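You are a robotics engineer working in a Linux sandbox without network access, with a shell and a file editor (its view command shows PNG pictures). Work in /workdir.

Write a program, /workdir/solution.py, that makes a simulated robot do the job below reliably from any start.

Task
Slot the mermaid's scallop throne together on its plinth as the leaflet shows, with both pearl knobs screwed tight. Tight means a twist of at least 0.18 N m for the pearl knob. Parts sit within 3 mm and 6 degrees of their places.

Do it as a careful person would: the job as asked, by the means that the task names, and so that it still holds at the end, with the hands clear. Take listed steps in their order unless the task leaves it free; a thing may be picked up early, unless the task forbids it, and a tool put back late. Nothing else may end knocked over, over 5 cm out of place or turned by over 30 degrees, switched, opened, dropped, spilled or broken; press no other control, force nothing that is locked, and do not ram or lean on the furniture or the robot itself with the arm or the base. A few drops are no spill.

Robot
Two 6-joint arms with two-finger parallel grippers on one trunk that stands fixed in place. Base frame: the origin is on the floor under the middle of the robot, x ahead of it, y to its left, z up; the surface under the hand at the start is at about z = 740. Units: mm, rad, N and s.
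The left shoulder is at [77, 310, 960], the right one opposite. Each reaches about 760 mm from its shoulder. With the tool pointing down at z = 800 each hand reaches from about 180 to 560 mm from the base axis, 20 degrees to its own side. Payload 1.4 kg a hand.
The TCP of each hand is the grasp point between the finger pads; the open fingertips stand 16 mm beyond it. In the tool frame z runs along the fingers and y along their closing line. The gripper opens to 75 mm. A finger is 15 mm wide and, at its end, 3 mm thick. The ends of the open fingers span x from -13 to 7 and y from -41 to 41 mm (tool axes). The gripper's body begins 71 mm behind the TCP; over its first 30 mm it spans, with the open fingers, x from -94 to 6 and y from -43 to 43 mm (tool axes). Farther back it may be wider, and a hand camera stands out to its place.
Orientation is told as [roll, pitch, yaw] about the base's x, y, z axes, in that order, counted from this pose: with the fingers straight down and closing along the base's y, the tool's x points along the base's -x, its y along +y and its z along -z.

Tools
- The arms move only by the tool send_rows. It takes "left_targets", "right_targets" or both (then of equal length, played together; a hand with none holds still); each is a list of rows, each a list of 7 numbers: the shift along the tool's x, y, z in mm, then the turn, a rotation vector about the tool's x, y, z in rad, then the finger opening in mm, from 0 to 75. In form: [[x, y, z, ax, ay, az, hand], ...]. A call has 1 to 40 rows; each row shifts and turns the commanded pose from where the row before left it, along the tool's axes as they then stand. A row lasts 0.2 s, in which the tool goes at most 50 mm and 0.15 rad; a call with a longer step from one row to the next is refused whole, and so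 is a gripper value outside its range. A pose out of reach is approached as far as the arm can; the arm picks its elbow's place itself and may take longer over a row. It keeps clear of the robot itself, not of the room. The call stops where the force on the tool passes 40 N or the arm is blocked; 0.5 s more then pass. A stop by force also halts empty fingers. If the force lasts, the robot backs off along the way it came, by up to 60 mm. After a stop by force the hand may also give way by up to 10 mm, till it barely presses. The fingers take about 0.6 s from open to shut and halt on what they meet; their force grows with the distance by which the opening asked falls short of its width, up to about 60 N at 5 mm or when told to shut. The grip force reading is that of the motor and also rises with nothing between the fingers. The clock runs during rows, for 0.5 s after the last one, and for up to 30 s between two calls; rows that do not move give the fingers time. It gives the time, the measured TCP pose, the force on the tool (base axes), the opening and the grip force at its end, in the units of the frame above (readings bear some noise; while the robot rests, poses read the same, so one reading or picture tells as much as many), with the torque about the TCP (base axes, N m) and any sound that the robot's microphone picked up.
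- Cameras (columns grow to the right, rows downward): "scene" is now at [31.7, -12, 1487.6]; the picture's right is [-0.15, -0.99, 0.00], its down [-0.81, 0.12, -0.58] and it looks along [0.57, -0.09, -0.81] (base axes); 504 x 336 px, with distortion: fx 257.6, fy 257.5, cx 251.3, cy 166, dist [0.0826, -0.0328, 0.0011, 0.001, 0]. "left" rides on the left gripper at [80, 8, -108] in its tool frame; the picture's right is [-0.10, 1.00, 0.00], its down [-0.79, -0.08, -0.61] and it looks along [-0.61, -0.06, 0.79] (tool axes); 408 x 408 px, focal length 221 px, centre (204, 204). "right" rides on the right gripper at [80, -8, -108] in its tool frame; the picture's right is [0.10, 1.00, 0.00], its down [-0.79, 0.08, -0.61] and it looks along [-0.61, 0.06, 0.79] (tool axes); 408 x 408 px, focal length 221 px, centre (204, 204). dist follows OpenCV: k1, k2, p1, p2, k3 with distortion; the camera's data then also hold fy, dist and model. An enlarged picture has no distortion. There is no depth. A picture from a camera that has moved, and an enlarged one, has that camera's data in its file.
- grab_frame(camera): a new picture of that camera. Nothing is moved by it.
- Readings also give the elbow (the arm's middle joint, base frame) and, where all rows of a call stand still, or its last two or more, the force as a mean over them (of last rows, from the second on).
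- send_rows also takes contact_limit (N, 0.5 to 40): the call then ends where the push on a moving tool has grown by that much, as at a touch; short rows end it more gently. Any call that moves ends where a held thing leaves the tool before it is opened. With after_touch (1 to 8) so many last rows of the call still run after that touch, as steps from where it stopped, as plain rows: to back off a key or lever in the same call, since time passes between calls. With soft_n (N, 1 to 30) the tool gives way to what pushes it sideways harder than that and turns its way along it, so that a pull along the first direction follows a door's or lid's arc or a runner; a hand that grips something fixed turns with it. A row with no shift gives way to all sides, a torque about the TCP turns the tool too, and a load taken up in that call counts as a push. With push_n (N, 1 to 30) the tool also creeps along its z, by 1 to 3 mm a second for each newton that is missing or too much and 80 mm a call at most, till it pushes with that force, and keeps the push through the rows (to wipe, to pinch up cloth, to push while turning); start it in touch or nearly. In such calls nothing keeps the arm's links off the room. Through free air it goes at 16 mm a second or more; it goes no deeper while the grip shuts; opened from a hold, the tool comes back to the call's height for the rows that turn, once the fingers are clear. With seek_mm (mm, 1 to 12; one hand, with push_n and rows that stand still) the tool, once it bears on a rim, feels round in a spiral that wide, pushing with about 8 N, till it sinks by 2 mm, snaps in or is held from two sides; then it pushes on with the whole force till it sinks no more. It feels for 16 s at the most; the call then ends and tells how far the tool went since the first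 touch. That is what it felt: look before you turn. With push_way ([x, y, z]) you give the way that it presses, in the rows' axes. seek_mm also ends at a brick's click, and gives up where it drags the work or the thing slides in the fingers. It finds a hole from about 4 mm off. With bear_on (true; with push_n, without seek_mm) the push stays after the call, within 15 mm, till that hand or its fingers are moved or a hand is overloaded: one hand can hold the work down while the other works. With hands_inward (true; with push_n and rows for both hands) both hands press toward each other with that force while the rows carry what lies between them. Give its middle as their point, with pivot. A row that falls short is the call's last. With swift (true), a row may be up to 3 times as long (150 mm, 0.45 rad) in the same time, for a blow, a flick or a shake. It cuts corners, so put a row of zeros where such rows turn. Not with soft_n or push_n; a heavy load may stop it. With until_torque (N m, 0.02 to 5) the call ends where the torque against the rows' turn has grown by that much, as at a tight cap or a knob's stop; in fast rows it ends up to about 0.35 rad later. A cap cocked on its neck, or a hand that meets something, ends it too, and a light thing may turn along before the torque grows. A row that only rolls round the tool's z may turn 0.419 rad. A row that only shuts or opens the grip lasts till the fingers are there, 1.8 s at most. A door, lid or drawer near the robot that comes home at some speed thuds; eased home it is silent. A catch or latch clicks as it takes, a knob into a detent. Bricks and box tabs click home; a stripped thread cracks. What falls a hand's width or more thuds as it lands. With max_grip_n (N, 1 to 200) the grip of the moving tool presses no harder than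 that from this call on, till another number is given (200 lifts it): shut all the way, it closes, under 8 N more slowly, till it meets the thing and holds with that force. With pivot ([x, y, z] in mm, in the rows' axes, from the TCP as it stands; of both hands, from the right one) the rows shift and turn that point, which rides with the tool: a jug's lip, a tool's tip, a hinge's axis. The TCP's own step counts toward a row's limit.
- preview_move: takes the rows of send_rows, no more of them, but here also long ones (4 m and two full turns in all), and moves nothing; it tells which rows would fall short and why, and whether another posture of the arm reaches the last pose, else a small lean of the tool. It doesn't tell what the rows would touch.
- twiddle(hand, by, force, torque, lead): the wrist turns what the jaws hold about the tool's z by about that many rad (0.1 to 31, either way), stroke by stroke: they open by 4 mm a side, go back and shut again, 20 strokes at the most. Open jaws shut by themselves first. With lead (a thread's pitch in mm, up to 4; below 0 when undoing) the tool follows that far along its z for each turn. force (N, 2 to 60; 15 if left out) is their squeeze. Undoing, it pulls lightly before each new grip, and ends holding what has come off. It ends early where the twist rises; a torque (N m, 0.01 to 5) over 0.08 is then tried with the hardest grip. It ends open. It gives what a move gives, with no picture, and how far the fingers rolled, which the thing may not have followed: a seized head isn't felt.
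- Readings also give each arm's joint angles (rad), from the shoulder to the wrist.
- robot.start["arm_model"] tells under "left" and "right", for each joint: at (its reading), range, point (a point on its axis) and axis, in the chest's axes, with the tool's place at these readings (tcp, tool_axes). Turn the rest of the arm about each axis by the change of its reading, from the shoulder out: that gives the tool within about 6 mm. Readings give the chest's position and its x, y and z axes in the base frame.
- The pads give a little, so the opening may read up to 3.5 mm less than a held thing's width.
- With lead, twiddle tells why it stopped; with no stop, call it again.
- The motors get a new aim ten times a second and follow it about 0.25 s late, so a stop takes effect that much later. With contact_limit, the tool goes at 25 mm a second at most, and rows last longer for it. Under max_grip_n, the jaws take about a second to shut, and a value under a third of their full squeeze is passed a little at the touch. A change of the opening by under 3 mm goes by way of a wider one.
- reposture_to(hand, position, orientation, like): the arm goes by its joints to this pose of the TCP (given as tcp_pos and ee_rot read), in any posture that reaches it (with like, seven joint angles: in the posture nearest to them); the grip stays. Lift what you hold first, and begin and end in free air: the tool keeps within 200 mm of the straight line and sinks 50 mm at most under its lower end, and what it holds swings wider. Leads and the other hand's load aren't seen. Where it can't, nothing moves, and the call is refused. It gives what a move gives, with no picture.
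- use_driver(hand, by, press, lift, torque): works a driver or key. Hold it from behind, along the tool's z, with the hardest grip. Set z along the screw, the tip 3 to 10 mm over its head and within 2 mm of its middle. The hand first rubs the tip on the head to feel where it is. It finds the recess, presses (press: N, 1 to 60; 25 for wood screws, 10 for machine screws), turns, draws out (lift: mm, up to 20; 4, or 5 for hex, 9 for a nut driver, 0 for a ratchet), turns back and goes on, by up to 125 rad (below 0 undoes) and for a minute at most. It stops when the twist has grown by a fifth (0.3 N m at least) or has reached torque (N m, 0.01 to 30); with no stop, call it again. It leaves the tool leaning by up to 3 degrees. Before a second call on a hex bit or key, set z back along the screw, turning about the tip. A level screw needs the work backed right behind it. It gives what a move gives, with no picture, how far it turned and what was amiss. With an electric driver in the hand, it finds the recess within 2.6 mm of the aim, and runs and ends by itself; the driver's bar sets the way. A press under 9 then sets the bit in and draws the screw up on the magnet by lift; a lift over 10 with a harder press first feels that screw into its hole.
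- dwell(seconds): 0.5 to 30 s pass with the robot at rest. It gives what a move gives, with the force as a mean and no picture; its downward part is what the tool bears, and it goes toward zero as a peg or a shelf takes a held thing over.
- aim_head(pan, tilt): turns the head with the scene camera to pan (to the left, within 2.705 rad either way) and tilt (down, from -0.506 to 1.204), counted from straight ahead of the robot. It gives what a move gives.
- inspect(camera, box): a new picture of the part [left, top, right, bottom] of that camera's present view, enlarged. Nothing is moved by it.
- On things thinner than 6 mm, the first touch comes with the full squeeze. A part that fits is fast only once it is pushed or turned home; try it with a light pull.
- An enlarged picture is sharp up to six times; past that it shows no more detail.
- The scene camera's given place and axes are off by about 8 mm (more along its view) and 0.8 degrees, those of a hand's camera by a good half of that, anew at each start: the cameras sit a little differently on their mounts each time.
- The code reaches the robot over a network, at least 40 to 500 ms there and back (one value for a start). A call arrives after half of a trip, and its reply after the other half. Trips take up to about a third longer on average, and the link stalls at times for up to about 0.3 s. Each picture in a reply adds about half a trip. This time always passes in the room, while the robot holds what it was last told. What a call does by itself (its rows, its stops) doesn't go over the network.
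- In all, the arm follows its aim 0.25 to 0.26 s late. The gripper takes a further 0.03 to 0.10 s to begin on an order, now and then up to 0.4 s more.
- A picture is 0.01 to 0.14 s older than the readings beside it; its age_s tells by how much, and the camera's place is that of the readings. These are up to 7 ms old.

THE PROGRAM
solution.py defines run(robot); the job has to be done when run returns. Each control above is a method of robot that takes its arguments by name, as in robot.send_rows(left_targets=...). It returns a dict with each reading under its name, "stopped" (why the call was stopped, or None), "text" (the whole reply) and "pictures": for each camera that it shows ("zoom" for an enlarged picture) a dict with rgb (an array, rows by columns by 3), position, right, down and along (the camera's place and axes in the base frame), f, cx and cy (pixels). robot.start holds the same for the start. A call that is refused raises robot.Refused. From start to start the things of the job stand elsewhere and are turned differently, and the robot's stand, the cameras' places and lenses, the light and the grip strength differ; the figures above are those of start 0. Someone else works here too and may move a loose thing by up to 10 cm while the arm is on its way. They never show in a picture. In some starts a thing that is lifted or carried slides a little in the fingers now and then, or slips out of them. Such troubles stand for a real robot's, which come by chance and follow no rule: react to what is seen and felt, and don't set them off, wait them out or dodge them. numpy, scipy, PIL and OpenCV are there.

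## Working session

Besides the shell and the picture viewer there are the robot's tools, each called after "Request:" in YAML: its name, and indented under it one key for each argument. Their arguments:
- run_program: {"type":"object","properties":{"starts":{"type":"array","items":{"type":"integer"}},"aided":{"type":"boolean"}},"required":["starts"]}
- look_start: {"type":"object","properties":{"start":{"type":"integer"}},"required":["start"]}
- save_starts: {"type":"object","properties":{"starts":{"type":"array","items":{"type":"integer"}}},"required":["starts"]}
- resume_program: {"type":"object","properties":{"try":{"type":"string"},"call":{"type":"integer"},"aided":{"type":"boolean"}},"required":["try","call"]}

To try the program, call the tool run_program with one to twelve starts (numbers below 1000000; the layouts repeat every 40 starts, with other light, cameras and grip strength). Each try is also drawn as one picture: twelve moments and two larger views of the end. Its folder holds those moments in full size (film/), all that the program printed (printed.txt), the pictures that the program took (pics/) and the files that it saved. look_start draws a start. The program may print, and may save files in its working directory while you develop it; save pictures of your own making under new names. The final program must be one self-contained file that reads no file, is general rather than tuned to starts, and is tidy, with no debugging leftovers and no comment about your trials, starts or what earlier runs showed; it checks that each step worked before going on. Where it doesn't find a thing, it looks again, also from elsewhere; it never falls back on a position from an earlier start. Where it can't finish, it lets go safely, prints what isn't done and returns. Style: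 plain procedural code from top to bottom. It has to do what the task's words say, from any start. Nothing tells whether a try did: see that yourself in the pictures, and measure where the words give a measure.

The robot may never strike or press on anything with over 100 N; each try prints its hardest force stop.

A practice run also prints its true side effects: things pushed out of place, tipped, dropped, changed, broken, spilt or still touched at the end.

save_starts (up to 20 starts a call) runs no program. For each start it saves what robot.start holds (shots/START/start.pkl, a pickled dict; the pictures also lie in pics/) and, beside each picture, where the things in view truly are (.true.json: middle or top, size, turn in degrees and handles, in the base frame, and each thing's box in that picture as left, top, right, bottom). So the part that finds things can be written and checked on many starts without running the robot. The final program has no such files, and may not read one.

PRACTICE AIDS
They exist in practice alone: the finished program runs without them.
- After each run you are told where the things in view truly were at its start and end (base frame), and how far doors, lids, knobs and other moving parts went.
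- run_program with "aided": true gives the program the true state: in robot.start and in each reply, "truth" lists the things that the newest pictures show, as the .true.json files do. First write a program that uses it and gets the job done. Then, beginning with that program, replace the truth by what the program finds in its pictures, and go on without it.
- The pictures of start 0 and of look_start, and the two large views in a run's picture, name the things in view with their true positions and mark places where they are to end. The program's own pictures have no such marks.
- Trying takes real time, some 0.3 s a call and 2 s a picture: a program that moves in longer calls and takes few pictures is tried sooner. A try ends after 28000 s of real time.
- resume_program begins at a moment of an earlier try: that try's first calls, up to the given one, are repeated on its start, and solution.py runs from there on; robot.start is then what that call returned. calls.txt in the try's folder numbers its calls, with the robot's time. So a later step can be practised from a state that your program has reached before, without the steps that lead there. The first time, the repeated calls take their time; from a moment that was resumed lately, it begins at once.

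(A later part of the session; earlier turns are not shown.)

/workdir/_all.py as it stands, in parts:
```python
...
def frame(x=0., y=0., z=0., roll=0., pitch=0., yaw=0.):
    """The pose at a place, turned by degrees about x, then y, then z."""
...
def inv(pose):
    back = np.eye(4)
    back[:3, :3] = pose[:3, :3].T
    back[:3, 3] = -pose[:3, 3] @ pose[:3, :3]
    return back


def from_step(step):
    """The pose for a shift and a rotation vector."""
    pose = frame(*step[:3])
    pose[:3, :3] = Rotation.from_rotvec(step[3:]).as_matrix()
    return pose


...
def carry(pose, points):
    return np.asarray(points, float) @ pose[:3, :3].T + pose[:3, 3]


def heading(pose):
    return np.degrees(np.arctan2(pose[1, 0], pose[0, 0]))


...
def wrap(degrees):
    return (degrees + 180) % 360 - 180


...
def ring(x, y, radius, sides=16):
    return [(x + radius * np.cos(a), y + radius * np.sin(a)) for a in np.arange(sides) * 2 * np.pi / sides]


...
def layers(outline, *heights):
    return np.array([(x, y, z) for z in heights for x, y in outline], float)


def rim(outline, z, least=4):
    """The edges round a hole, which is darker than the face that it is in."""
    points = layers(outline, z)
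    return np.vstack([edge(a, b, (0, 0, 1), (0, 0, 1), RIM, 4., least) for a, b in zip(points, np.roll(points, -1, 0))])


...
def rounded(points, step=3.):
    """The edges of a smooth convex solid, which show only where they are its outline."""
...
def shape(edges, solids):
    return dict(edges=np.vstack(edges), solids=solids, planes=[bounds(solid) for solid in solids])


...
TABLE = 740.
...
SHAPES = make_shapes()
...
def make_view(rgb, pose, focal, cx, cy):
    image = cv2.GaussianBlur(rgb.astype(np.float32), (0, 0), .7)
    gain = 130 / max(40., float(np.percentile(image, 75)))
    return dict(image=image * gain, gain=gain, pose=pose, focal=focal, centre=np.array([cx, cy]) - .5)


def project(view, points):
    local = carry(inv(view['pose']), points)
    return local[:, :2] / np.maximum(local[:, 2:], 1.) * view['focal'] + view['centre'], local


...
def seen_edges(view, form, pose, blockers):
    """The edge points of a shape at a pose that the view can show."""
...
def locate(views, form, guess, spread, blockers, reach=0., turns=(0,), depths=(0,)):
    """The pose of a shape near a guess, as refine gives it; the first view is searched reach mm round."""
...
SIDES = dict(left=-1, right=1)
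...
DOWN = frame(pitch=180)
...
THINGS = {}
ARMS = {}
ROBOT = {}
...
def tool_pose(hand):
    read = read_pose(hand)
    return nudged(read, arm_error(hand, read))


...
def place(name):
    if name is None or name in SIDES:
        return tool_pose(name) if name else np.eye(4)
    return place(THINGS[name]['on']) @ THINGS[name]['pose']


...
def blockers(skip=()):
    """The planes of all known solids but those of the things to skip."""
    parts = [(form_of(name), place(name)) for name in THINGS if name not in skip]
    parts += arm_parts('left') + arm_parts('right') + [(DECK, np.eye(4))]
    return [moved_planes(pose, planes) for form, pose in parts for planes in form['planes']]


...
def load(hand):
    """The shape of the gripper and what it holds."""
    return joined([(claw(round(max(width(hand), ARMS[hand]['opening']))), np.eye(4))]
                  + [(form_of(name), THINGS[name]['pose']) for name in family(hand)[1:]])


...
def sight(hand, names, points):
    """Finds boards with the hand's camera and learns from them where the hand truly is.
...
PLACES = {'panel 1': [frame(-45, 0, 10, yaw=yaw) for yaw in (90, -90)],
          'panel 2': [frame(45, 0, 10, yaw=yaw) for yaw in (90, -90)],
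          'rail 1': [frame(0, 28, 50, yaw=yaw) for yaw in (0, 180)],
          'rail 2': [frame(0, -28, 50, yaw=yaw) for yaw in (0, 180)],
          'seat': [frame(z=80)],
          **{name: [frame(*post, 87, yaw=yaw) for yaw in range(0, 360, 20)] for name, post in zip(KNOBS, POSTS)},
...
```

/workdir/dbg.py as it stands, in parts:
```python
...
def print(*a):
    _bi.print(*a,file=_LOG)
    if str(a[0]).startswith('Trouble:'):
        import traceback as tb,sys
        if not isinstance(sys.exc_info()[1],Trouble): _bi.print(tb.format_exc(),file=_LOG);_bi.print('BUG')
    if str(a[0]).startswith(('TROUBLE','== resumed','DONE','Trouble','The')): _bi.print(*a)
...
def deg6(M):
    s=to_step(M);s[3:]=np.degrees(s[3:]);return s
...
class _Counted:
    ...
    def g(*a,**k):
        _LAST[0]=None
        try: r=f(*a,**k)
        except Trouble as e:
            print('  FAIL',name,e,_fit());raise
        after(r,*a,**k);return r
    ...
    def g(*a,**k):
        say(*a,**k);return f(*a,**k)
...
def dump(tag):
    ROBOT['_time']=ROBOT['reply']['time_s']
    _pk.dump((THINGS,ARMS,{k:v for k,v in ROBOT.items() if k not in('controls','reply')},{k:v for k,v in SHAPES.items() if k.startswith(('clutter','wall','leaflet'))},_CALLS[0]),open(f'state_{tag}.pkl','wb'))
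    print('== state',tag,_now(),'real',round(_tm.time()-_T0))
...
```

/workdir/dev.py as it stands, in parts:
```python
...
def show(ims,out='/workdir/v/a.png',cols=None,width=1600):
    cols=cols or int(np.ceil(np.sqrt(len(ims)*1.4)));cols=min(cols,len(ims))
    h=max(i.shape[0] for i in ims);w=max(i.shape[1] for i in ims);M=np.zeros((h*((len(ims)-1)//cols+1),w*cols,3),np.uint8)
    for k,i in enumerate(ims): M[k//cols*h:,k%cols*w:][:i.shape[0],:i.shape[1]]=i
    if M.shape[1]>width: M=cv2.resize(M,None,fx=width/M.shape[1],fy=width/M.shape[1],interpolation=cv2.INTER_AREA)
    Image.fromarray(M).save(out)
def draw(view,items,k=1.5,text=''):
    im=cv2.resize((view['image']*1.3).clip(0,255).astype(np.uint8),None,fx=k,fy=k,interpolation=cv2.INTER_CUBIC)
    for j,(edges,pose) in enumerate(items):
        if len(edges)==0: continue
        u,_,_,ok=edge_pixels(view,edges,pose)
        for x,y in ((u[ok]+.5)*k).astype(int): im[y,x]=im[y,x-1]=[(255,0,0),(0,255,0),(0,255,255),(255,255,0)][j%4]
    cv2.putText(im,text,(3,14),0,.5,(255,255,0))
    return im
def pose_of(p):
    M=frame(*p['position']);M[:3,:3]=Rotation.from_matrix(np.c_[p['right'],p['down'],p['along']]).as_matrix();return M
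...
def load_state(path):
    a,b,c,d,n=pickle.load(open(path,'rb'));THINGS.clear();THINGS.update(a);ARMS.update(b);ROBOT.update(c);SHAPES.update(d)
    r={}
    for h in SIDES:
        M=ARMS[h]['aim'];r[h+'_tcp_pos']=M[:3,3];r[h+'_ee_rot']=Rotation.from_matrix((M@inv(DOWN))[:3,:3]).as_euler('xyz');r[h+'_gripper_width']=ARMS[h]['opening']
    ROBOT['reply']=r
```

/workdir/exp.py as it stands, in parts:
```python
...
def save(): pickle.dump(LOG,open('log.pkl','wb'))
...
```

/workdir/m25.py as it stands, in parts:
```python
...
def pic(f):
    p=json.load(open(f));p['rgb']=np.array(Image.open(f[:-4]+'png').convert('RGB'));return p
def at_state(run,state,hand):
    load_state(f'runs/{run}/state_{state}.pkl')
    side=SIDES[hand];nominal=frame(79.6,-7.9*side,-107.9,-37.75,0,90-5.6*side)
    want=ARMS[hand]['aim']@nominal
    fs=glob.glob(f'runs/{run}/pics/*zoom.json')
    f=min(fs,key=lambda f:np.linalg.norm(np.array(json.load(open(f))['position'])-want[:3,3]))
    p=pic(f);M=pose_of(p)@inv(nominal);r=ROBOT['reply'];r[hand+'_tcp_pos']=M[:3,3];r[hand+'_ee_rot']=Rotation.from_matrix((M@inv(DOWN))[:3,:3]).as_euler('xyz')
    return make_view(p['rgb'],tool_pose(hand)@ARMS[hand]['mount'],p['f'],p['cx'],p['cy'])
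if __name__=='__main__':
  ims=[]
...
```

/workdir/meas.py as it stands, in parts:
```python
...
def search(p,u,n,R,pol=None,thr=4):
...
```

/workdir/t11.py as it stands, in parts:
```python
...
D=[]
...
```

```bash
cd /workdir && cat > t12.py <<'E'
exec(open('t11.py').read().split('q0=[42')[0])
q,S=pickle.load(open('cq.pkl','rb'))
rows=[]
for d,s in zip(D,S):
    v,c,btn,P=d;M=P@from_step(s*np.r_[1,1,1,.01,.01,.01]);e=carry(inv(M),v['pose'][:3,3])
    el=np.degrees(np.arctan2(e[2],np.hypot(*e[:2])));rows.append((el,np.linalg.norm(e),v['focal']/np.linalg.norm(e),M[2,3]-TABLE))
for i,r in enumerate(rows): print(i,np.round(r,1))
ims=[]
for i in np.argsort([r[0] for r in rows])[:6]:
    v,c,btn,P=D[i];lo=c.min(0)-25;hi=c.max(0)+25;lo=lo.clip(0).astype(int);hi=hi.astype(int)
    im=(v['image'][lo[1]:hi[1],lo[0]:hi[0]]*1.8).clip(0,255).astype(np.uint8);k=600/max(im.shape[:2]);im=cv2.resize(im,None,fx=k,fy=k,interpolation=cv2.INTER_CUBIC)
    o=np.zeros((600,600,3),np.uint8);o[:im.shape[0],:im.shape[1]]=im[:600,:600];ims.append(o)
Image.fromarray(np.vstack([np.hstack(ims[:3]),np.hstack(ims[3:])])).save('v/a.png')
E
python3 t12.py | head -50
```

```text
36
0 [ 59.1 186.1   2.6  11.7]
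1 [ 30.4 132.5   1.8   8.7]
2 [ 42.3 147.7   1.7   9.4]
3 [ 34.2 167.9   1.4  24.2]
4 [ 41.3 179.8   2.3   9.7]
5 [ 74.9 190.8   2.5  11. ]
6 [ 31.8 172.3   2.3  23.2]
7 [ 39.9 175.9   2.3  15. ]
8 [ 62.9 171.5   1.4  14.3]
9 [ 62.7 166.2   1.4 103.1]
10 [ 53.3 147.5   1.6  14. ]
11 [ 65.9 172.8   2.3  11.5]
12 [ 41.2 187.8   2.4   2.9]
13 [ 51.1 167.    2.2  12.4]
14 [ 62.5 168.8   1.4 100.2]
15 [ 62.1 169.6   1.4 100.2]
16 [ 39.2 214.5   1.9   8.9]
17 [ 62.9 313.6   1.1  16. ]
18 [ 64.5 177.9   1.3   7.1]
19 [ 64.  180.2   1.3   7.2]
20 [ 63.8 178.3   1.4  96.2]
21 [ 63.2 179.4   1.4  96.1]
22 [ 62.1 180.    1.4  96.6]
23 [ 63.  184.3   1.4  96.3]
24 [ 63.4 180.7   1.4  96.1]
25 [ 56.1 261.7   1.2  13.3]
26 [ 56.3 262.5   1.2  12.9]
27 [ 56.1 258.5   1.2  12.8]
28 [ 58.7 310.3   1.2  15.6]
29 [ 66.2 175.9   1.3   7. ]
30 [ 57.  161.4   1.4  98.2]
31 [ 64.4 176.5   1.3  99.2]
32 [ 63.3 179.8   1.3  99.2]
33 [ 32.6 173.9   2.2  23.3]
34 [ 33.2 171.6   2.2  23.3]
35 [ 40.6 183.6   2.4   3.3]
```

View /workdir/v/a.png

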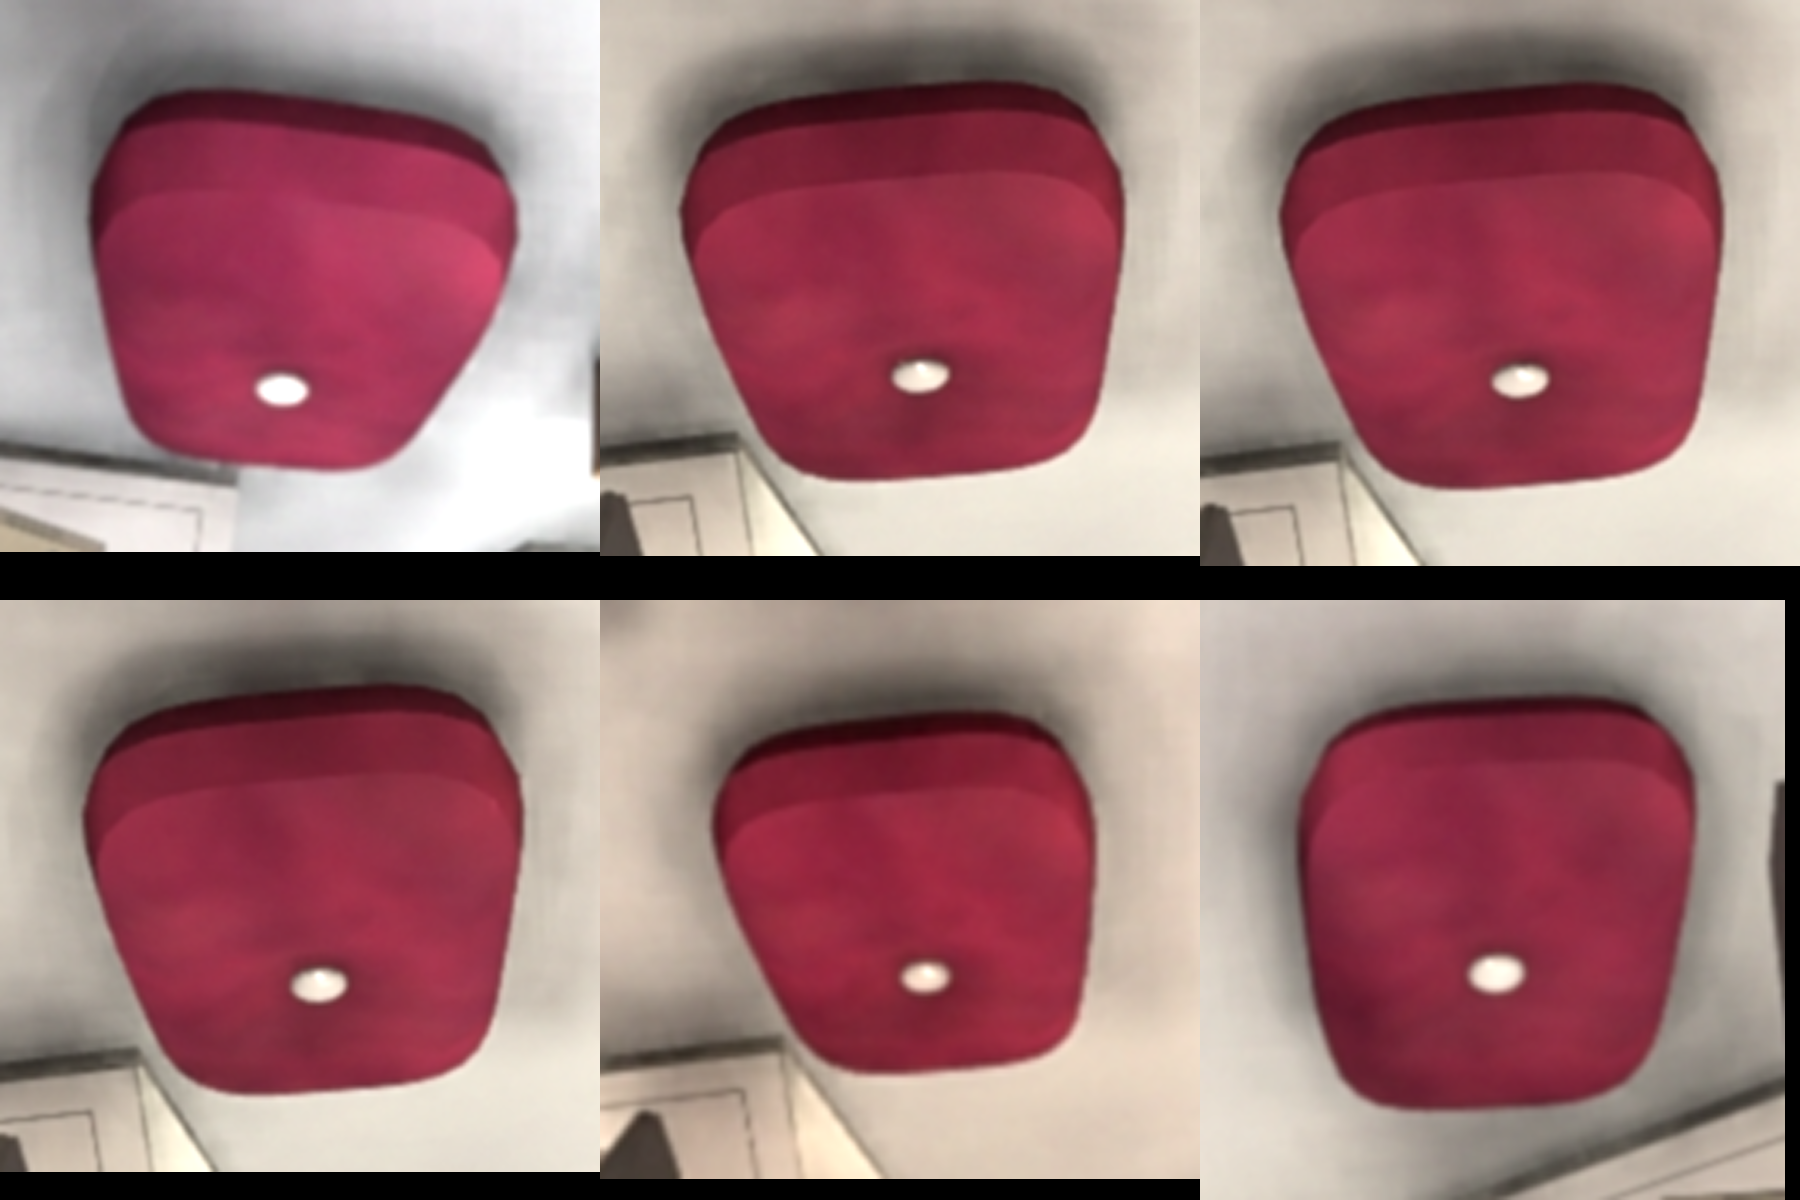

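```bash
cd /workdir && cat dev.py; ls runs | tail -14; ls runs/034_start49 | grep -v "^o[0-9]" | tr '\n' ' '; ls runs/034_start49/pics | tail -14 | tr '\n' ' '; tail -12 runs/034_start49/calls.txt | cut -c1-150; grep -n "cushion" runs/034_start49/log.txt | tail -12 | cut -c1-200
```

```text
"""dev helper: load src pieces into one namespace"""
import glob,pickle,os
os.environ.setdefault('OMP_NUM_THREADS','1')
_src=''.join(open(f).read() for f in sorted(glob.glob('/workdir/src/[a-y]_*.py')))
exec(compile(_src,'/workdir/_all.py','exec'),globals())
open('/workdir/_all.py','w').write(_src)
from PIL import Image
np.set_printoptions(precision=2,suppress=True,linewidth=200)
def show(ims,out='/workdir/v/a.png',cols=None,width=1600):
    cols=cols or int(np.ceil(np.sqrt(len(ims)*1.4)));cols=min(cols,len(ims))
    h=max(i.shape[0] for i in ims);w=max(i.shape[1] for i in ims);M=np.zeros((h*((len(ims)-1)//cols+1),w*cols,3),np.uint8)
    for k,i in enumerate(ims): M[k//cols*h:,k%cols*w:][:i.shape[0],:i.shape[1]]=i
    if M.shape[1]>width: M=cv2.resize(M,None,fx=width/M.shape[1],fy=width/M.shape[1],interpolation=cv2.INTER_AREA)
    Image.fromarray(M).save(out)
def draw(view,items,k=1.5,text=''):
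    im=cv2.resize((view['image']*1.3).clip(0,255).astype(np.uint8),None,fx=k,fy=k,interpolation=cv2.INTER_CUBIC)
    for j,(edges,pose) in enumerate(items):
        if len(edges)==0: continue
        u,_,_,ok=edge_pixels(view,edges,pose)
        for x,y in ((u[ok]+.5)*k).astype(int): im[y,x]=im[y,x-1]=[(255,0,0),(0,255,0),(0,255,255),(255,255,0)][j%4]
    cv2.putText(im,text,(3,14),0,.5,(255,255,0))
    return im
def pose_of(p):
    M=frame(*p['position']);M[:3,:3]=Rotation.from_matrix(np.c_[p['right'],p['down'],p['along']]).as_matrix();return M
def view_of(p): return make_view(p['rgb'],pose_of(p),p['f'],p['cx'],p['cy'])
def deg6(M):
    s=to_step(M);s[3:]=np.degrees(s[3:]);return s
def load_state(path):
    a,b,c,d,n=pickle.load(open(path,'rb'));THINGS.clear();THINGS.update(a);ARMS.update(b);ROBOT.update(c);SHAPES.update(d)
    r={}
    for h in SIDES:
        M=ARMS[h]['aim'];r[h+'_tcp_pos']=M[:3,3];r[h+'_ee_rot']=Rotation.from_matrix((M@inv(DOWN))[:3,:3]).as_euler('xyz');r[h+'_gripper_width']=ARMS[h]['opening']
    ROBOT['reply']=r
031_start3
032_start0
033_start42
033_start43
033_start46
033_start50
034_start48
034_start49
034_start56
034_start59
035_start42
035_start48
035_start56
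035_start59
calls.txt chart114.jpg chart114.pkl chart306.jpg chart306.pkl chart7.jpg chart7.pkl film film.png log.txt pics printed.txt solution.py state_01.pkl state_02.pkl state_03.pkl state_04.pkl state_05.pkl state_06.pkl state_07.pkl state_08.pkl state_09.pkl state_10.pkl state_11.pkl state_12.pkl state_13.pkl state_14.pkl state_15.pkl state_16.pkl state_17.pkl state_18.pkl state_19.pkl state_20.pkl state_21.pkl state_22.pkl state_23.pkl state_24.pkl state_25.pkl state_setup.pkl state_trouble106.pkl state_trouble298.pkl 975_zoom.json 975_zoom.png 978_zoom.json 978_zoom.png 979_zoom.json 979_zoom.png 988_zoom.json 988_zoom.png 989_zoom.json 989_zoom.png 997_zoom.json 997_zoom.png 998_zoom.json 998_zoom.png 1076 2030.7 s send_rows
1077 2031.6 s send_rows
1078 2032.5 s send_rows
1079 2033.4 s send_rows
1080 2034.2 s send_rows
1081 2035.2 s send_rows
1082 2037.5 s send_rows
1083 2037.6 s inspect
1084 2038.2 s inspect
1085 2044.3 s send_rows
1086 2044.5 s inspect
1087 2047.5 s inspect
1028:    in_hand cushion [95. 52.] [ 0.  -0.  -0.1  0.   0.1 -0.1] o109
1036:    remeasure cushion True share [65 95]  [-1.7 -0.7  1.   0.1  0.3 -0.5] o110
1037:PLACED [2002s #1054] cushion [-1.7 -0.7  1. ] [ 0.1  0.3 -0.5] 
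1039:STEP 23 centre_cushion
1043:    remeasure cushion True share [61 73]  [-0.4  0.1  0.3  0.6  1.9  0.4] o111
1047:    remeasure cushion True share [57 73]  [-1.  -0.3  1.6  0.1  0.9  0. ] o112
1048:PLACED [2020s #1069] cushion [-1.  -0.3  1.6] [0.1 0.9 0. ] 
1052:    remeasure cushion True share [67 82]  [ 0.2 -0.   0.3  0.8  0.9  0.1] o113
1056:    remeasure cushion True share [57 90]  [-0.3  0.9  1.6  0.   0.7 -0.2] o114
1057:PLACED [2038s #1084] cushion [-0.3  0.9  1.6] [ 0.   0.7 -0.2] 
1068:    remeasure cushion True share [78] sd  [-0.3  0.   1.2 -0.5  1.5 -0.5] o122
1069:The cushion may be out of its place.
```

```bash
cd /workdir && cat > t13.py <<'E'
from m25 import *
import re
def cushion(prof,p=.5,button=None):
    outline=np.array([np.sign(q)*np.abs(q)**p*(42,27) for q in ring(0,0,1,32)])
    barrel=np.vstack([layers(outline*s,z) for z,s in prof])
    return shape([rounded(barrel)],[barrel[::2]])
MODELS=dict(old=SHAPES['cushion'],new=cushion([(2.3,.95),(8,1),(14,.95)]),new2=cushion([(2.3,.95),(8,1),(14,.95)],.52))
def views_at(run,state):
    st=pickle.load(open(f'runs/{run}/state_{state}.pkl','rb'));n=st[4]
    fs=sorted(glob.glob(f'runs/{run}/pics/*zoom.json'),key=lambda f:int(re.search(r'(\d+)_zoom',f)[1]))
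    fs=[f for f in fs if int(re.search(r'(\d+)_zoom',f)[1])<=n][-2:]
    load_state(f'runs/{run}/state_{state}.pkl')
    ph,pk=pic(fs[0]),pic(fs[1])
    hand=min(SIDES,key=lambda h:np.linalg.norm(ARMS[h]['aim'][:3,3]-pk['position']))
    side=SIDES[hand];nominal=frame(79.6,-7.9*side,-107.9,-37.75,0,90-5.6*side)
    M=pose_of(pk)@inv(nominal);r=ROBOT['reply'];r[hand+'_tcp_pos']=M[:3,3];r[hand+'_ee_rot']=Rotation.from_matrix((M@inv(DOWN))[:3,:3]).as_euler('xyz')
    vh=make_view(ph['rgb'],ROBOT['head'],ph['f'],ph['cx'],ph['cy'])
    dev.hand_view=lambda *a:make_view(pk['rgb'],tool_pose(hand)@ARMS[hand]['mount'],pk['f'],pk['cx'],pk['cy'])
    vk,seen=sight(hand,['plinth'],None)
    return [vk,vh],seen
if __name__=='__main__':
  for run in ('033_start43','033_start50','034_start49','034_start56','034_start59'):
    for state in ('23','24'):
        try: views,seen=views_at(run,state)
        except Exception as e: print(run,state,repr(e));continue
        goal=place('plinth')@THINGS['cushion']['goal']
        for k,m in MODELS.items():
            pose=place('cushion')
            for _ in range(2): pose,sh,sp=locate(views,m,pose,(5,5,5,.3,.3,5),[blockers(['cushion'])]*2,5)
            print(run,state,seen,k,np.round(sh*100),deg6(inv(goal)@pose))
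E
python3 t13.py | head -40
```

```text
Traceback (most recent call last):
  File "/workdir/t13.py", line 26, in <module>
    goal=place('plinth')@THINGS['cushion']['goal']
                         ~~~~~~~~~~~~~~~~~^^^^^^^^
KeyError: 'goal'
```

```bash
cd /workdir && sed -i "s/goal=place('plinth')@THINGS\['cushion'\]\['goal'\]/goal=place('plinth')@PLACES['cushion'][int(THINGS['cushion']['pose'][0,0]<0)]/" t13.py && sed -i "s/for state in ('23','24')/for state in ('23','24','25')/" t13.py && grep -h "STEP 2[2-6]" runs/033_start43/log.txt runs/034_start49/log.txt; python3 t13.py | head -50
```

```text
STEP 22 fit pink 1
STEP 23 fit cushion
STEP 24 centre_cushion
STEP 25 check_throne
STEP 22 fit cushion
STEP 23 centre_cushion
STEP 24 check_throne
033_start43 23 True old [ 0. 26.] [500.44  33.92 -88.46  -0.01  -0.02   5.13]
033_start43 23 True new [ 0. 26.] [502.25  33.38 -87.11   0.    -0.02   5.03]
033_start43 23 True new2 [ 0. 27.] [503.74  33.27 -86.02   0.    -0.02   4.73]
033_start43 24 True old [0. 0.] [ 0.28 -0.99 -0.65 -0.19  0.28  3.88]
033_start43 24 True new [0. 0.] [ 0.28 -0.99 -0.65 -0.19  0.28  3.88]
033_start43 24 True new2 [0. 0.] [ 0.28 -0.99 -0.65 -0.19  0.28  3.88]
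033_start43 25 True old [0. 0.] [ 0.28 -0.99 -0.65 -0.19  0.28  3.88]
033_start43 25 True new [0. 0.] [ 0.28 -0.99 -0.65 -0.19  0.28  3.88]
033_start43 25 True new2 [0. 0.] [ 0.28 -0.99 -0.65 -0.19  0.28  3.88]
033_start50 23 False old [98. 93.] [ -9.86 194.53 -85.31   0.06  -0.09  61.35]
033_start50 23 False new [97. 89.] [-10.26 193.75 -84.27   0.04  -0.1   61.59]
033_start50 23 False new2 [94. 88.] [-10.59 192.84 -82.97   0.03  -0.14  61.73]
033_start50 24 False old [30. 20.] [ 3.95  2.35 12.05 -0.34  0.76 -2.01]
033_start50 24 False new [26. 19.] [ 6.78  4.18  4.82 -0.34  0.77 -1.79]
033_start50 24 False new2 [10. 31.] [ 7.84 -6.37 -0.01 -0.32  0.75 -1.03]
033_start50 25 True old [20. 31.] [ 6.   -7.5  -4.11 -0.27  0.02 -2.01]
033_start50 25 True new [20. 24.] [ 4.47 -7.62 -3.37 -0.26 -0.05 -1.83]
033_start50 25 True new2 [20. 20.] [ 0.05 -7.35 -3.   -0.28 -0.03 -2.46]
034_start49 23 False old [64. 21.] [ 0.29 -6.8   3.75  0.34  0.38 -4.09]
034_start49 23 False new [75. 17.] [-2.45 -6.21  4.39  0.33  0.32 -5.15]
034_start49 23 False new2 [75. 17.] [-2.51 -6.27  4.53  0.34  0.32 -5.22]
034_start49 24 True old [16. 30.] [-0.86 -9.94  8.59  0.24  0.65  0.96]
034_start49 24 True new [18. 28.] [ -4.37 -10.07   8.8    0.24   0.65   0.43]
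034_start49 24 True new2 [19. 27.] [ -4.77 -10.1    8.87   0.24   0.65   0.44]
034_start49 25 False old [21. 25.] [ 0.69 -5.66  5.52 -0.31  2.1  -1.01]
034_start49 25 False new [19. 25.] [-1.22 -5.91  4.98 -0.31  2.12 -1.97]
034_start49 25 False new2 [19. 26.] [-1.45 -5.94  4.92 -0.31  2.13 -2.09]
034_start56 23 True old [10. 28.] [ 5.26  6.69  5.67  0.29 -0.68 -1.03]
034_start56 23 True new [21. 29.] [-3.03 -2.3  -4.49  0.28 -0.58 -0.46]
034_start56 23 True new2 [18. 30.] [-2.96 -2.22 -4.66  0.28 -0.62 -0.48]
034_start56 24 True old [96. 24.] [-0.37 -0.66  7.4   0.35 -0.84 -0.41]
034_start56 24 True new [92. 20.] [-0.88 -1.31  9.26  0.4  -0.88 -0.4 ]
034_start56 24 True new2 [89. 21.] [-1.08 -1.54  9.84  0.41 -0.87 -0.33]
034_start56 25 True old [75. 83.] [ 1.02  1.38  2.94  1.03 -1.05 -1.05]
034_start56 25 True new [84. 76.] [ 0.65  1.37  3.98  0.88 -1.31 -0.95]
034_start56 25 True new2 [85. 71.] [ 0.53  1.3   4.31  0.89 -1.27 -0.92]
034_start59 23 False old [22. 23.] [-11.23  -2.55   4.26  -0.04  -0.44  -4.  ]
034_start59 23 False new [19. 25.] [-8.83 -2.77  6.55 -0.02 -0.42 -3.04]
034_start59 23 False new2 [22. 22.] [-2.67 -1.8   2.14 -0.04 -0.42 -0.05]
034_start59 24 False old [10. 25.] [-2.43  0.8   5.23 -0.06 -0.27 -0.62]
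034_start59 24 False new [41. 22.] [ 2.07  6.96 16.45 -0.09 -0.2  -1.94]
034_start59 24 False new2 [38. 22.] [ 1.72  6.98 16.44 -0.11 -0.23 -1.93]
034_start59 25 False old [48. 29.] [ 4.07 -2.22 16.01 -0.7  -0.27  1.21]
034_start59 25 False new [42. 22.] [ 4.43  0.14 14.4  -0.73 -0.16  1.75]
034_start59 25 False new2 [43. 26.] [ 2.52 -2.19 17.15 -0.67 -0.37  1.73]
```

```bash
cd /workdir && ls runs/034_start49/pics | grep zoom.json | sort -n | tail -12 | tr '\n' ' '; grep inspect runs/034_start49/calls.txt | tail -12 | cut -c1-40 | tr '\n' ';'; grep "== state" runs/034_start49/log.txt | tail -3; cat runs/034_start49/pics/$(ls runs/034_start49/pics | grep zoom.json | sort -n | tail -1)
```

```text
1112_zoom.json 1113_zoom.json 1115_zoom.json 1116_zoom.json 1127_zoom.json 1128_zoom.json 1130_zoom.json 1131_zoom.json 1143_zoom.json 1144_zoom.json 1146_zoom.json 1147_zoom.json 1053 2002.4 s inspect;1054 2003.2 s inspect;1056 2006.4 s inspect;1057 2007.2 s inspect;1068 2020.3 s inspect;1069 2021.1 s inspect;1071 2023.9 s inspect;1072 2024.8 s inspect;1083 2037.6 s inspect;1084 2038.2 s inspect;1086 2044.5 s inspect;1087 2047.5 s inspect;== state 23 [2002s #1054] real 3783
== state 24 [2038s #1084] real 3855
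== state 25 [2044s #1087] real 3873
{"position": [28.6, -11.3, 1484.1], "right": [-0.1493, -0.9888, 0.0], "down": [-0.8316, 0.1256, -0.541], "along": [0.5349, -0.0808, -0.841], "f": 664.5, "cx": 346.6, "cy": 90.3, "age_s": 0.079}
```

```bash
cd /workdir && python3 - <<'E'
s=open('t13.py').read()
s=s.replace("fs=[f for f in fs if int(re.search(r'(\\d+)_zoom',f)[1])<=n][-2:]","cs=[int(l.split()[0]) for l in open(f'runs/{run}/calls.txt') if l[0].isdigit() and 'inspect' in l];assert len(cs)==len(fs),(len(cs),len(fs))\n    fs=[f for f,c in zip(fs,cs) if c<=n][-2:]")
s=s.replace("for state in ('23','24','25')","for state in (('24','25') if run<'034' else ('23','24'))")
open('t13.py','w').write(s)
E
python3 t13.py | head -50
```

```text
033_start43 24 True old [92.  0.] [-1.01 -0.73  5.41 -0.19  0.68  0.22]
033_start43 24 True new [93.  0.] [-1.49 -0.66  6.54 -0.24  0.29  0.18]
033_start43 24 True new2 [94.  0.] [-1.7  -0.61  6.93 -0.27  0.34  0.16]
033_start43 25 True old [92.  0.] [-1.01 -0.73  5.41 -0.19  0.68  0.22]
033_start43 25 True new [93.  0.] [-1.49 -0.66  6.54 -0.24  0.29  0.18]
033_start43 25 True new2 [94.  0.] [-1.7  -0.61  6.93 -0.27  0.34  0.16]
033_start50 24 True old [63.  0.] [ 5.27 -1.99 -0.02 -0.35  1.14  1.84]
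033_start50 24 True new [96. 64.] [ 0.6  -0.72  5.08 -0.28  0.56  0.18]
033_start50 24 True new2 [96. 61.] [ 0.42 -0.66  5.46 -0.29  0.59  0.23]
033_start50 25 True old [91. 68.] [ 0.08 -1.15  3.92 -0.23  0.35 -0.83]
033_start50 25 True new [97. 25.] [-0.48 -1.03  5.15 -0.25  0.17 -0.92]
033_start50 25 True new2 [98. 32.] [-0.68 -0.98  5.57 -0.28  0.22 -0.92]
034_start49 23 True old [83. 84.] [-1.05 -1.57  3.01  0.27 -0.56 -0.23]
034_start49 23 True new [95. 65.] [ 0.02 -1.41  4.54  0.29 -0.23  0.25]
034_start49 23 True new2 [94. 62.] [ 0.29 -1.34  4.84  0.25 -0.25  0.38]
034_start49 24 True old [88. 86.] [ 0.03 -0.07  3.92  0.12  0.14 -0.02]
034_start49 24 True new [94. 52.] [0.58 0.04 5.13 0.1  0.44 0.12]
034_start49 24 True new2 [96. 52.] [0.82 0.09 5.59 0.12 0.38 0.16]
034_start56 23 True old [82. 81.] [ 0.79  1.42  2.71  0.23 -0.45 -1.01]
034_start56 23 True new [87. 84.] [ 0.47  1.37  3.65  0.22 -0.85 -1.01]
034_start56 23 True new2 [87. 89.] [ 0.35  1.29  3.97  0.21 -0.81 -0.97]
034_start56 24 True old [80. 86.] [-1.44  1.44  3.22  0.3  -0.51  0.84]
034_start56 24 True new [87. 82.] [-1.78  1.4   4.12  0.28 -0.92  0.83]
034_start56 24 True new2 [86. 88.] [-1.94  1.35  4.51  0.28 -0.85  0.8 ]
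034_start59 23 True old [74. 90.] [-2.36  1.36  1.67 -0.03 -0.34  0.2 ]
034_start59 23 True new [89. 51.] [-3.6   1.09  3.78 -0.12 -0.59  0.46]
034_start59 23 True new2 [89. 45.] [-3.93  1.15  4.28 -0.14 -0.47  0.41]
034_start59 24 True old [68. 86.] [-0.21 -0.68  2.04 -0.21 -0.63 -0.81]
034_start59 24 True new [63. 66.] [-0.35 -0.68  3.02 -0.2  -0.87 -1.11]
034_start59 24 True new2 [79. 44.] [-1.36 -0.81  4.53 -0.17 -0.72 -0.65]
```

```bash
cd /workdir && cat > t14.py <<'E'
from t13 import *
ims=[];out=[]
for run in ('033_start43','033_start50','034_start49','034_start56','034_start59'):
    for state in (('24','25') if run<'034' else ('23','24')):
        views,seen=views_at(run,state)
        goal=place('plinth')@PLACES['cushion'][0];A=[];B=[]
        for v in views:
            u=project(v,carry(place('cushion'),[(0,0,16)]))[0][0];k=v['focal']/np.linalg.norm(v['pose'][:3,3]-goal[:3,3]);R=int(9*k)
            x,y=u.round().astype(int);g=v['image'][y-R:y+R+1,x-R:x+R+1,1]
            if g.size==0: continue
            w=(g-(g.max()+np.median(g))/2>0).astype(float);c=np.array(np.nonzero(w))[::-1].mean(1)+(x-R,y-R)
            d=v['pose'][:3,:3]@np.r_[(c-v['centre'])/v['focal'],1];d/=np.linalg.norm(d);P=np.eye(3)-np.outer(d,d);A.append(P);B.append(P@v['pose'][:3,3])
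            R=int(55*k);im=(cv2.getRectSubPix(v['image'],(2*R,2*R),(float(x),float(y)))*1.5).clip(0,255).astype(np.uint8);ims.append(cv2.resize(im,(400,400),interpolation=cv2.INTER_CUBIC))
        X=np.linalg.lstsq(np.vstack(A),np.concatenate(B),rcond=None)[0]
        print(run,state,carry(inv(goal),X),np.linalg.norm(np.vstack(A)@X-np.concatenate(B)).round(2),carry(inv(goal),place('cushion')[:3,3]),[carry(inv(goal),v['pose'][:3,3]).round() for v in views])
        out.append((run,state,[{k:x for k,x in v.items() if isinstance(k,str)} for v in views],goal,place('cushion'),blockers(['cushion'])))
pickle.dump(out,open('cpairs.pkl','wb'))
show(ims[:20],cols=4)
E
python3 t14.py | head -30
```

```text
033_start43 24 [ 4.92 -1.79 28.51] 2.25 [-0.28  0.99 -0.65] [array([ 77., -16., 157.]), array([-118., -225.,  659.])]
033_start43 25 [ 4.92 -1.79 28.51] 2.25 [-0.28  0.99 -0.65] [array([ 77., -16., 157.]), array([-118., -225.,  659.])]
033_start50 24 [-0.83  1.84 23.1 ] 2.04 [-5.55  2.12 -0.86] [array([ 71., -22., 157.]), array([-131., -258.,  669.])]
033_start50 25 [ 1.01 -1.37 21.68] 3.45 [-1.16  1.43 -0.06] [array([ 74., -18., 165.]), array([-131., -258.,  669.])]
034_start49 23 [ 3.34  2.53 17.05] 0.12 [2.47 1.68 1.05] [array([-106.,  -20.,  129.]), array([-263., -179.,  671.])]
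034_start49 24 [ 1.07  0.73 18.32] 0.0 [1.11 0.04 1.64] [array([-78., -24., 160.]), array([-263., -180.,  671.])]
034_start56 23 [ 2.18  1.91 16.4 ] 0.11 [1.25 1.69 1.59] [array([-77., -16., 168.]), array([-113., -267.,  657.])]
034_start56 24 [-0.12  2.02 16.83] 0.04 [-0.59  2.55  0.71] [array([-81., -17., 171.]), array([-113., -268.,  657.])]
034_start59 23 [ 1.25 -0.4  17.41] 0.39 [ 2.1  -1.35  1.22] [array([ 91., -15., 143.]), array([ -87., -368.,  656.])]
034_start59 24 [-0.63 -0.83 13.99] 4.36 [0.25 0.62 1.31] [array([ 82., -14., 169.]), array([ -87., -368.,  656.])]
```

View /workdir/v/a.png

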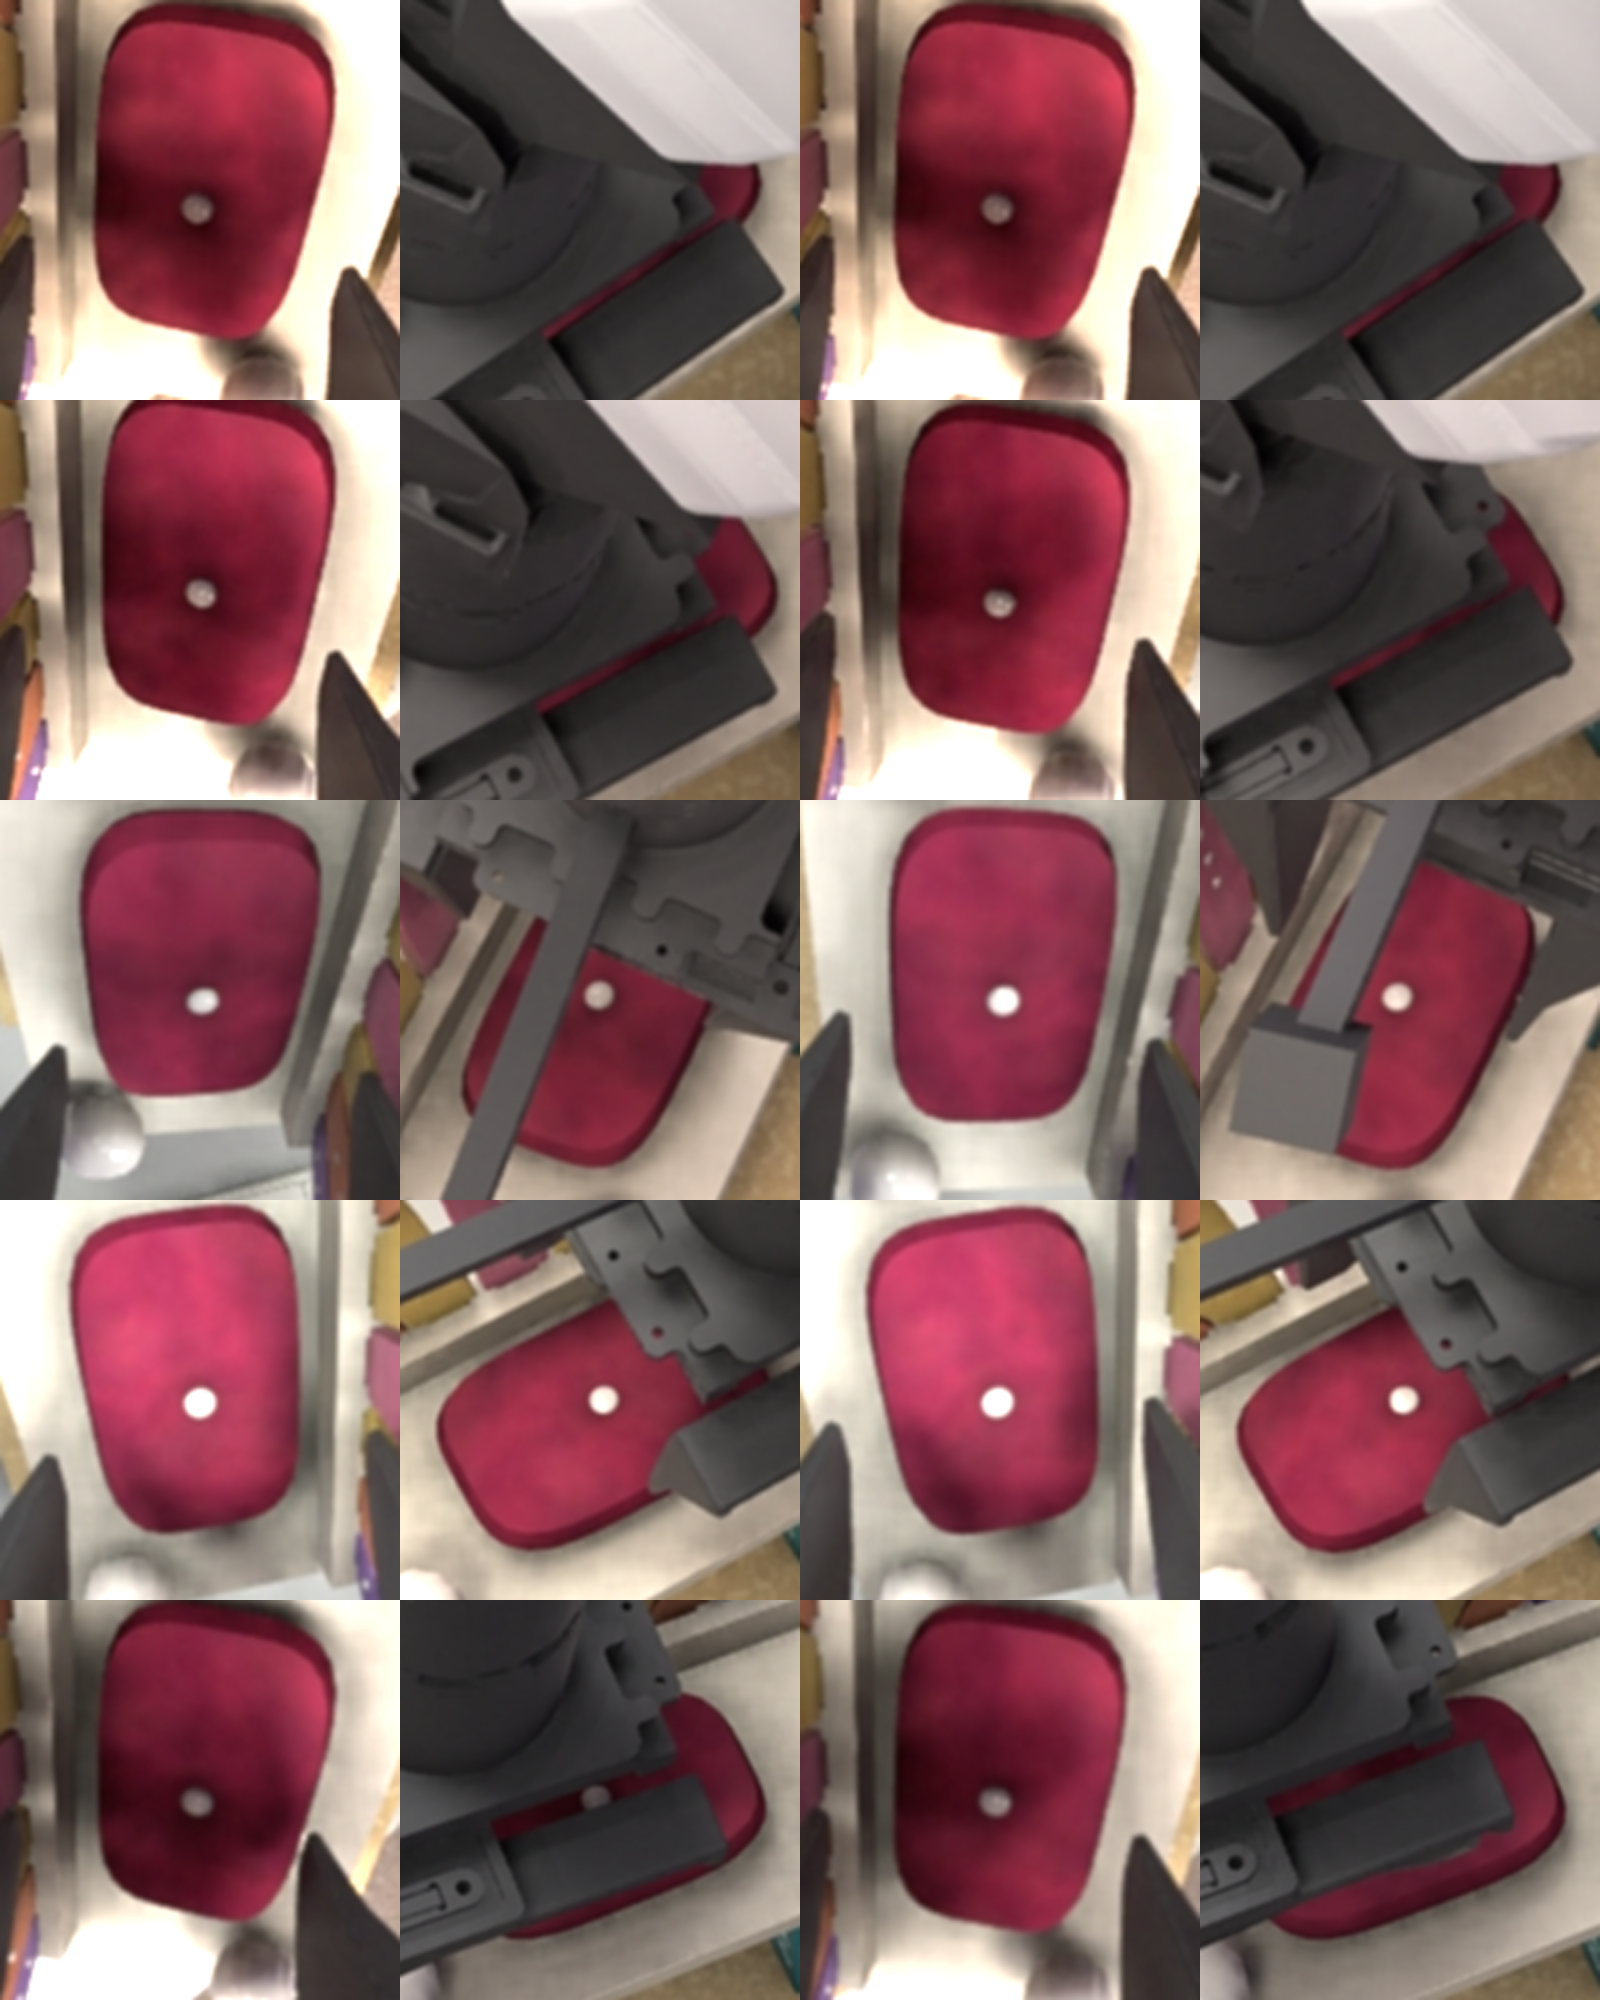

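```bash
cd /workdir && cat > t15.py <<'E'
from m25 import *
def cushion(ab,prof,p=.52,button=4.3):
    outline=np.array([np.sign(q)*np.abs(q)**p*ab for q in ring(0,0,1,32)])
    barrel=np.vstack([layers(outline*s,z) for z,s in prof])
    return shape([rounded(barrel)]+[rim(ring(0,0,button)[::-1],17,1)]*(button>0),[barrel[::2]])
P=[(0,.75),(3.4,.95),(9,1),(15.2,.95)]
MODELS=dict(old=SHAPES['cushion'],a=cushion((42.7,27.6),P),b=cushion((42.7,27.6),P,button=0),c=cushion((42.5,27.4),P),d=cushion((43,27.8),P),e=cushion((42.7,27.6),P,button=4))
if __name__=='__main__':
  D=pickle.load(open('cpairs.pkl','rb'))[1:];R={k:[] for k in MODELS};ims=[]
  for run,state,views,goal,at,hid in D:
    for k,m in MODELS.items():
        pose=goal@frame(*carry(inv(goal),at[:3,3])[:2],0,yaw=wrap(heading(at)-heading(goal)))
        p0=pose
        for _ in range(2): pose,sh,sp=locate(views,m,pose,(9,9,5,.3,.3,5),[hid]*2,12)
        p1,s1,_=locate(views,m,p0,(9,9,.5,.5,.5,6),[hid]*2,12);p2,s2,_=locate(views[:1],m,p0,(9,9,.5,.5,.5,6),[hid],12)
        R[k].append(np.r_[sh*100,carry(inv(goal),pose[:3,3]),s1*100,carry(inv(goal),p1[:3,3]),s2*100,carry(inv(goal),p2[:3,3])])
        if k=='a': ims.append(draw(views[0],[(seen_edges(views[0],m,p1,hid),p1)],2)[150:650,150:650])
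  np.set_printoptions(precision=1)
  for k in R:
    print(k,np.mean(R[k],0))
    if k in ('old','a'): print(np.array(R[k]))
  show(ims[1:9:2],cols=4)
E
python3 t15.py | head -50
```

```text
old [82.4 69.9  0.5  0.7  3.6 61.4 65.1 -0.5  1.1  1.1 65.2 -0.4  1.5  0.9]
[[90.6  0.   1.   0.7  5.3 51.3  0.  -4.3  2.  -0.2 51.3 -4.3  2.  -0.2]
 [72.1 56.4  1.4  0.5  5.6 60.4  0.  -5.4  2.1 -0.1 60.4 -5.4  2.1 -0.1]
 [91.4 65.7 -0.1  1.1  3.9 66.8 61.2 -1.1  1.6  1.5 68.2 -1.2  1.7  1.3]
 [87.  83.7  0.9  1.6  3.2 63.2 97.   2.5  1.7  1.  77.5  2.8  2.3  0.8]
 [91.8 84.8 -0.2  0.   4.3 56.  91.7  1.1  0.2  1.6 68.8  1.3  0.9  1.3]
 [84.2 81.5  0.7  1.4  2.9 69.2 78.   1.1  1.6  1.9 66.6  1.3  1.8  1.5]
 [84.  82.9 -1.6  1.4  3.4 61.8 76.8 -1.   1.7  2.1 70.1 -0.5  2.2  1.2]
 [73.5 87.5  2.4 -1.4  1.7 69.4 89.7  2.1 -1.3  1.2 68.8  2.  -0.6  1.1]
 [66.7 86.5  0.2  0.7  2.1 54.5 91.7  0.2  0.7  1.4 54.9  0.2  1.3  1.7]]
a [88.4 68.2  0.3  1.   1.3 85.  63.6  0.2  1.1  0.9 86.6  0.3  1.1  1. ]
[[87.1  0.   0.2  0.9  2.9 75.7  0.  -0.4  1.   1.8 75.7 -0.4  1.   1.8]
 [86.4 75.6 -2.   1.1  1.2 85.3  0.  -2.1  1.2  0.8 85.3 -2.1  1.2  0.8]
 [91.  78.4 -0.8  1.3  1.4 88.9 90.9 -1.   1.4  0.9 88.9 -1.   1.4  0.9]
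 [91.9 84.1  1.7  1.8  1.4 88.5 84.2  2.1  1.9  1.  89.1  2.   1.9  1.1]
 [91.9 84.9  0.6  0.4  1.8 87.9 86.8  0.9  0.5  1.1 88.3  0.9  0.5  1.2]
 [89.6 74.6  1.3  1.7  0.7 88.5 76.3  1.4  1.7  0.5 89.9  1.3  1.7  0.7]
 [90.3 77.2 -0.9  1.7  1.2 87.9 79.7 -0.8  1.7  0.8 88.7 -0.8  1.8  0.9]
 [86.2 65.3  2.3 -0.8  0.8 83.5 74.5  2.2 -0.8  0.5 87.5  2.4 -0.8  0.9]
 [81.5 73.7 -0.1  1.2  0.7 78.9 80.4 -0.1  1.2  0.4 85.7  0.2  1.2  1. ]]
b [92.5 62.8 -0.2  1.1  0.9 90.9 67.2  0.2  1.1  0.9 92.9  0.3  1.1  1. ]
c [83.9 53.7 -0.2  1.   1.7 75.7 59.4  0.   1.   1.1 78.6  0.1  1.1  1.3]
d [89.6 77.7  0.2  1.2  0.5 89.  67.4  0.2  1.2  0.3 89.6  0.2  1.2  0.4]
e [91.7 68.1  0.3  1.   1.4 87.6 64.1  0.2  1.1  0.9 89.4  0.3  1.1  1.1]/workdir/_all.py:72: RuntimeWarning: invalid value encountered in divide
  return np.c_[a + along[:, None] * (b - a), np.tile(np.r_[(b - a) / length, first, second, kind], (count, 1))]
```

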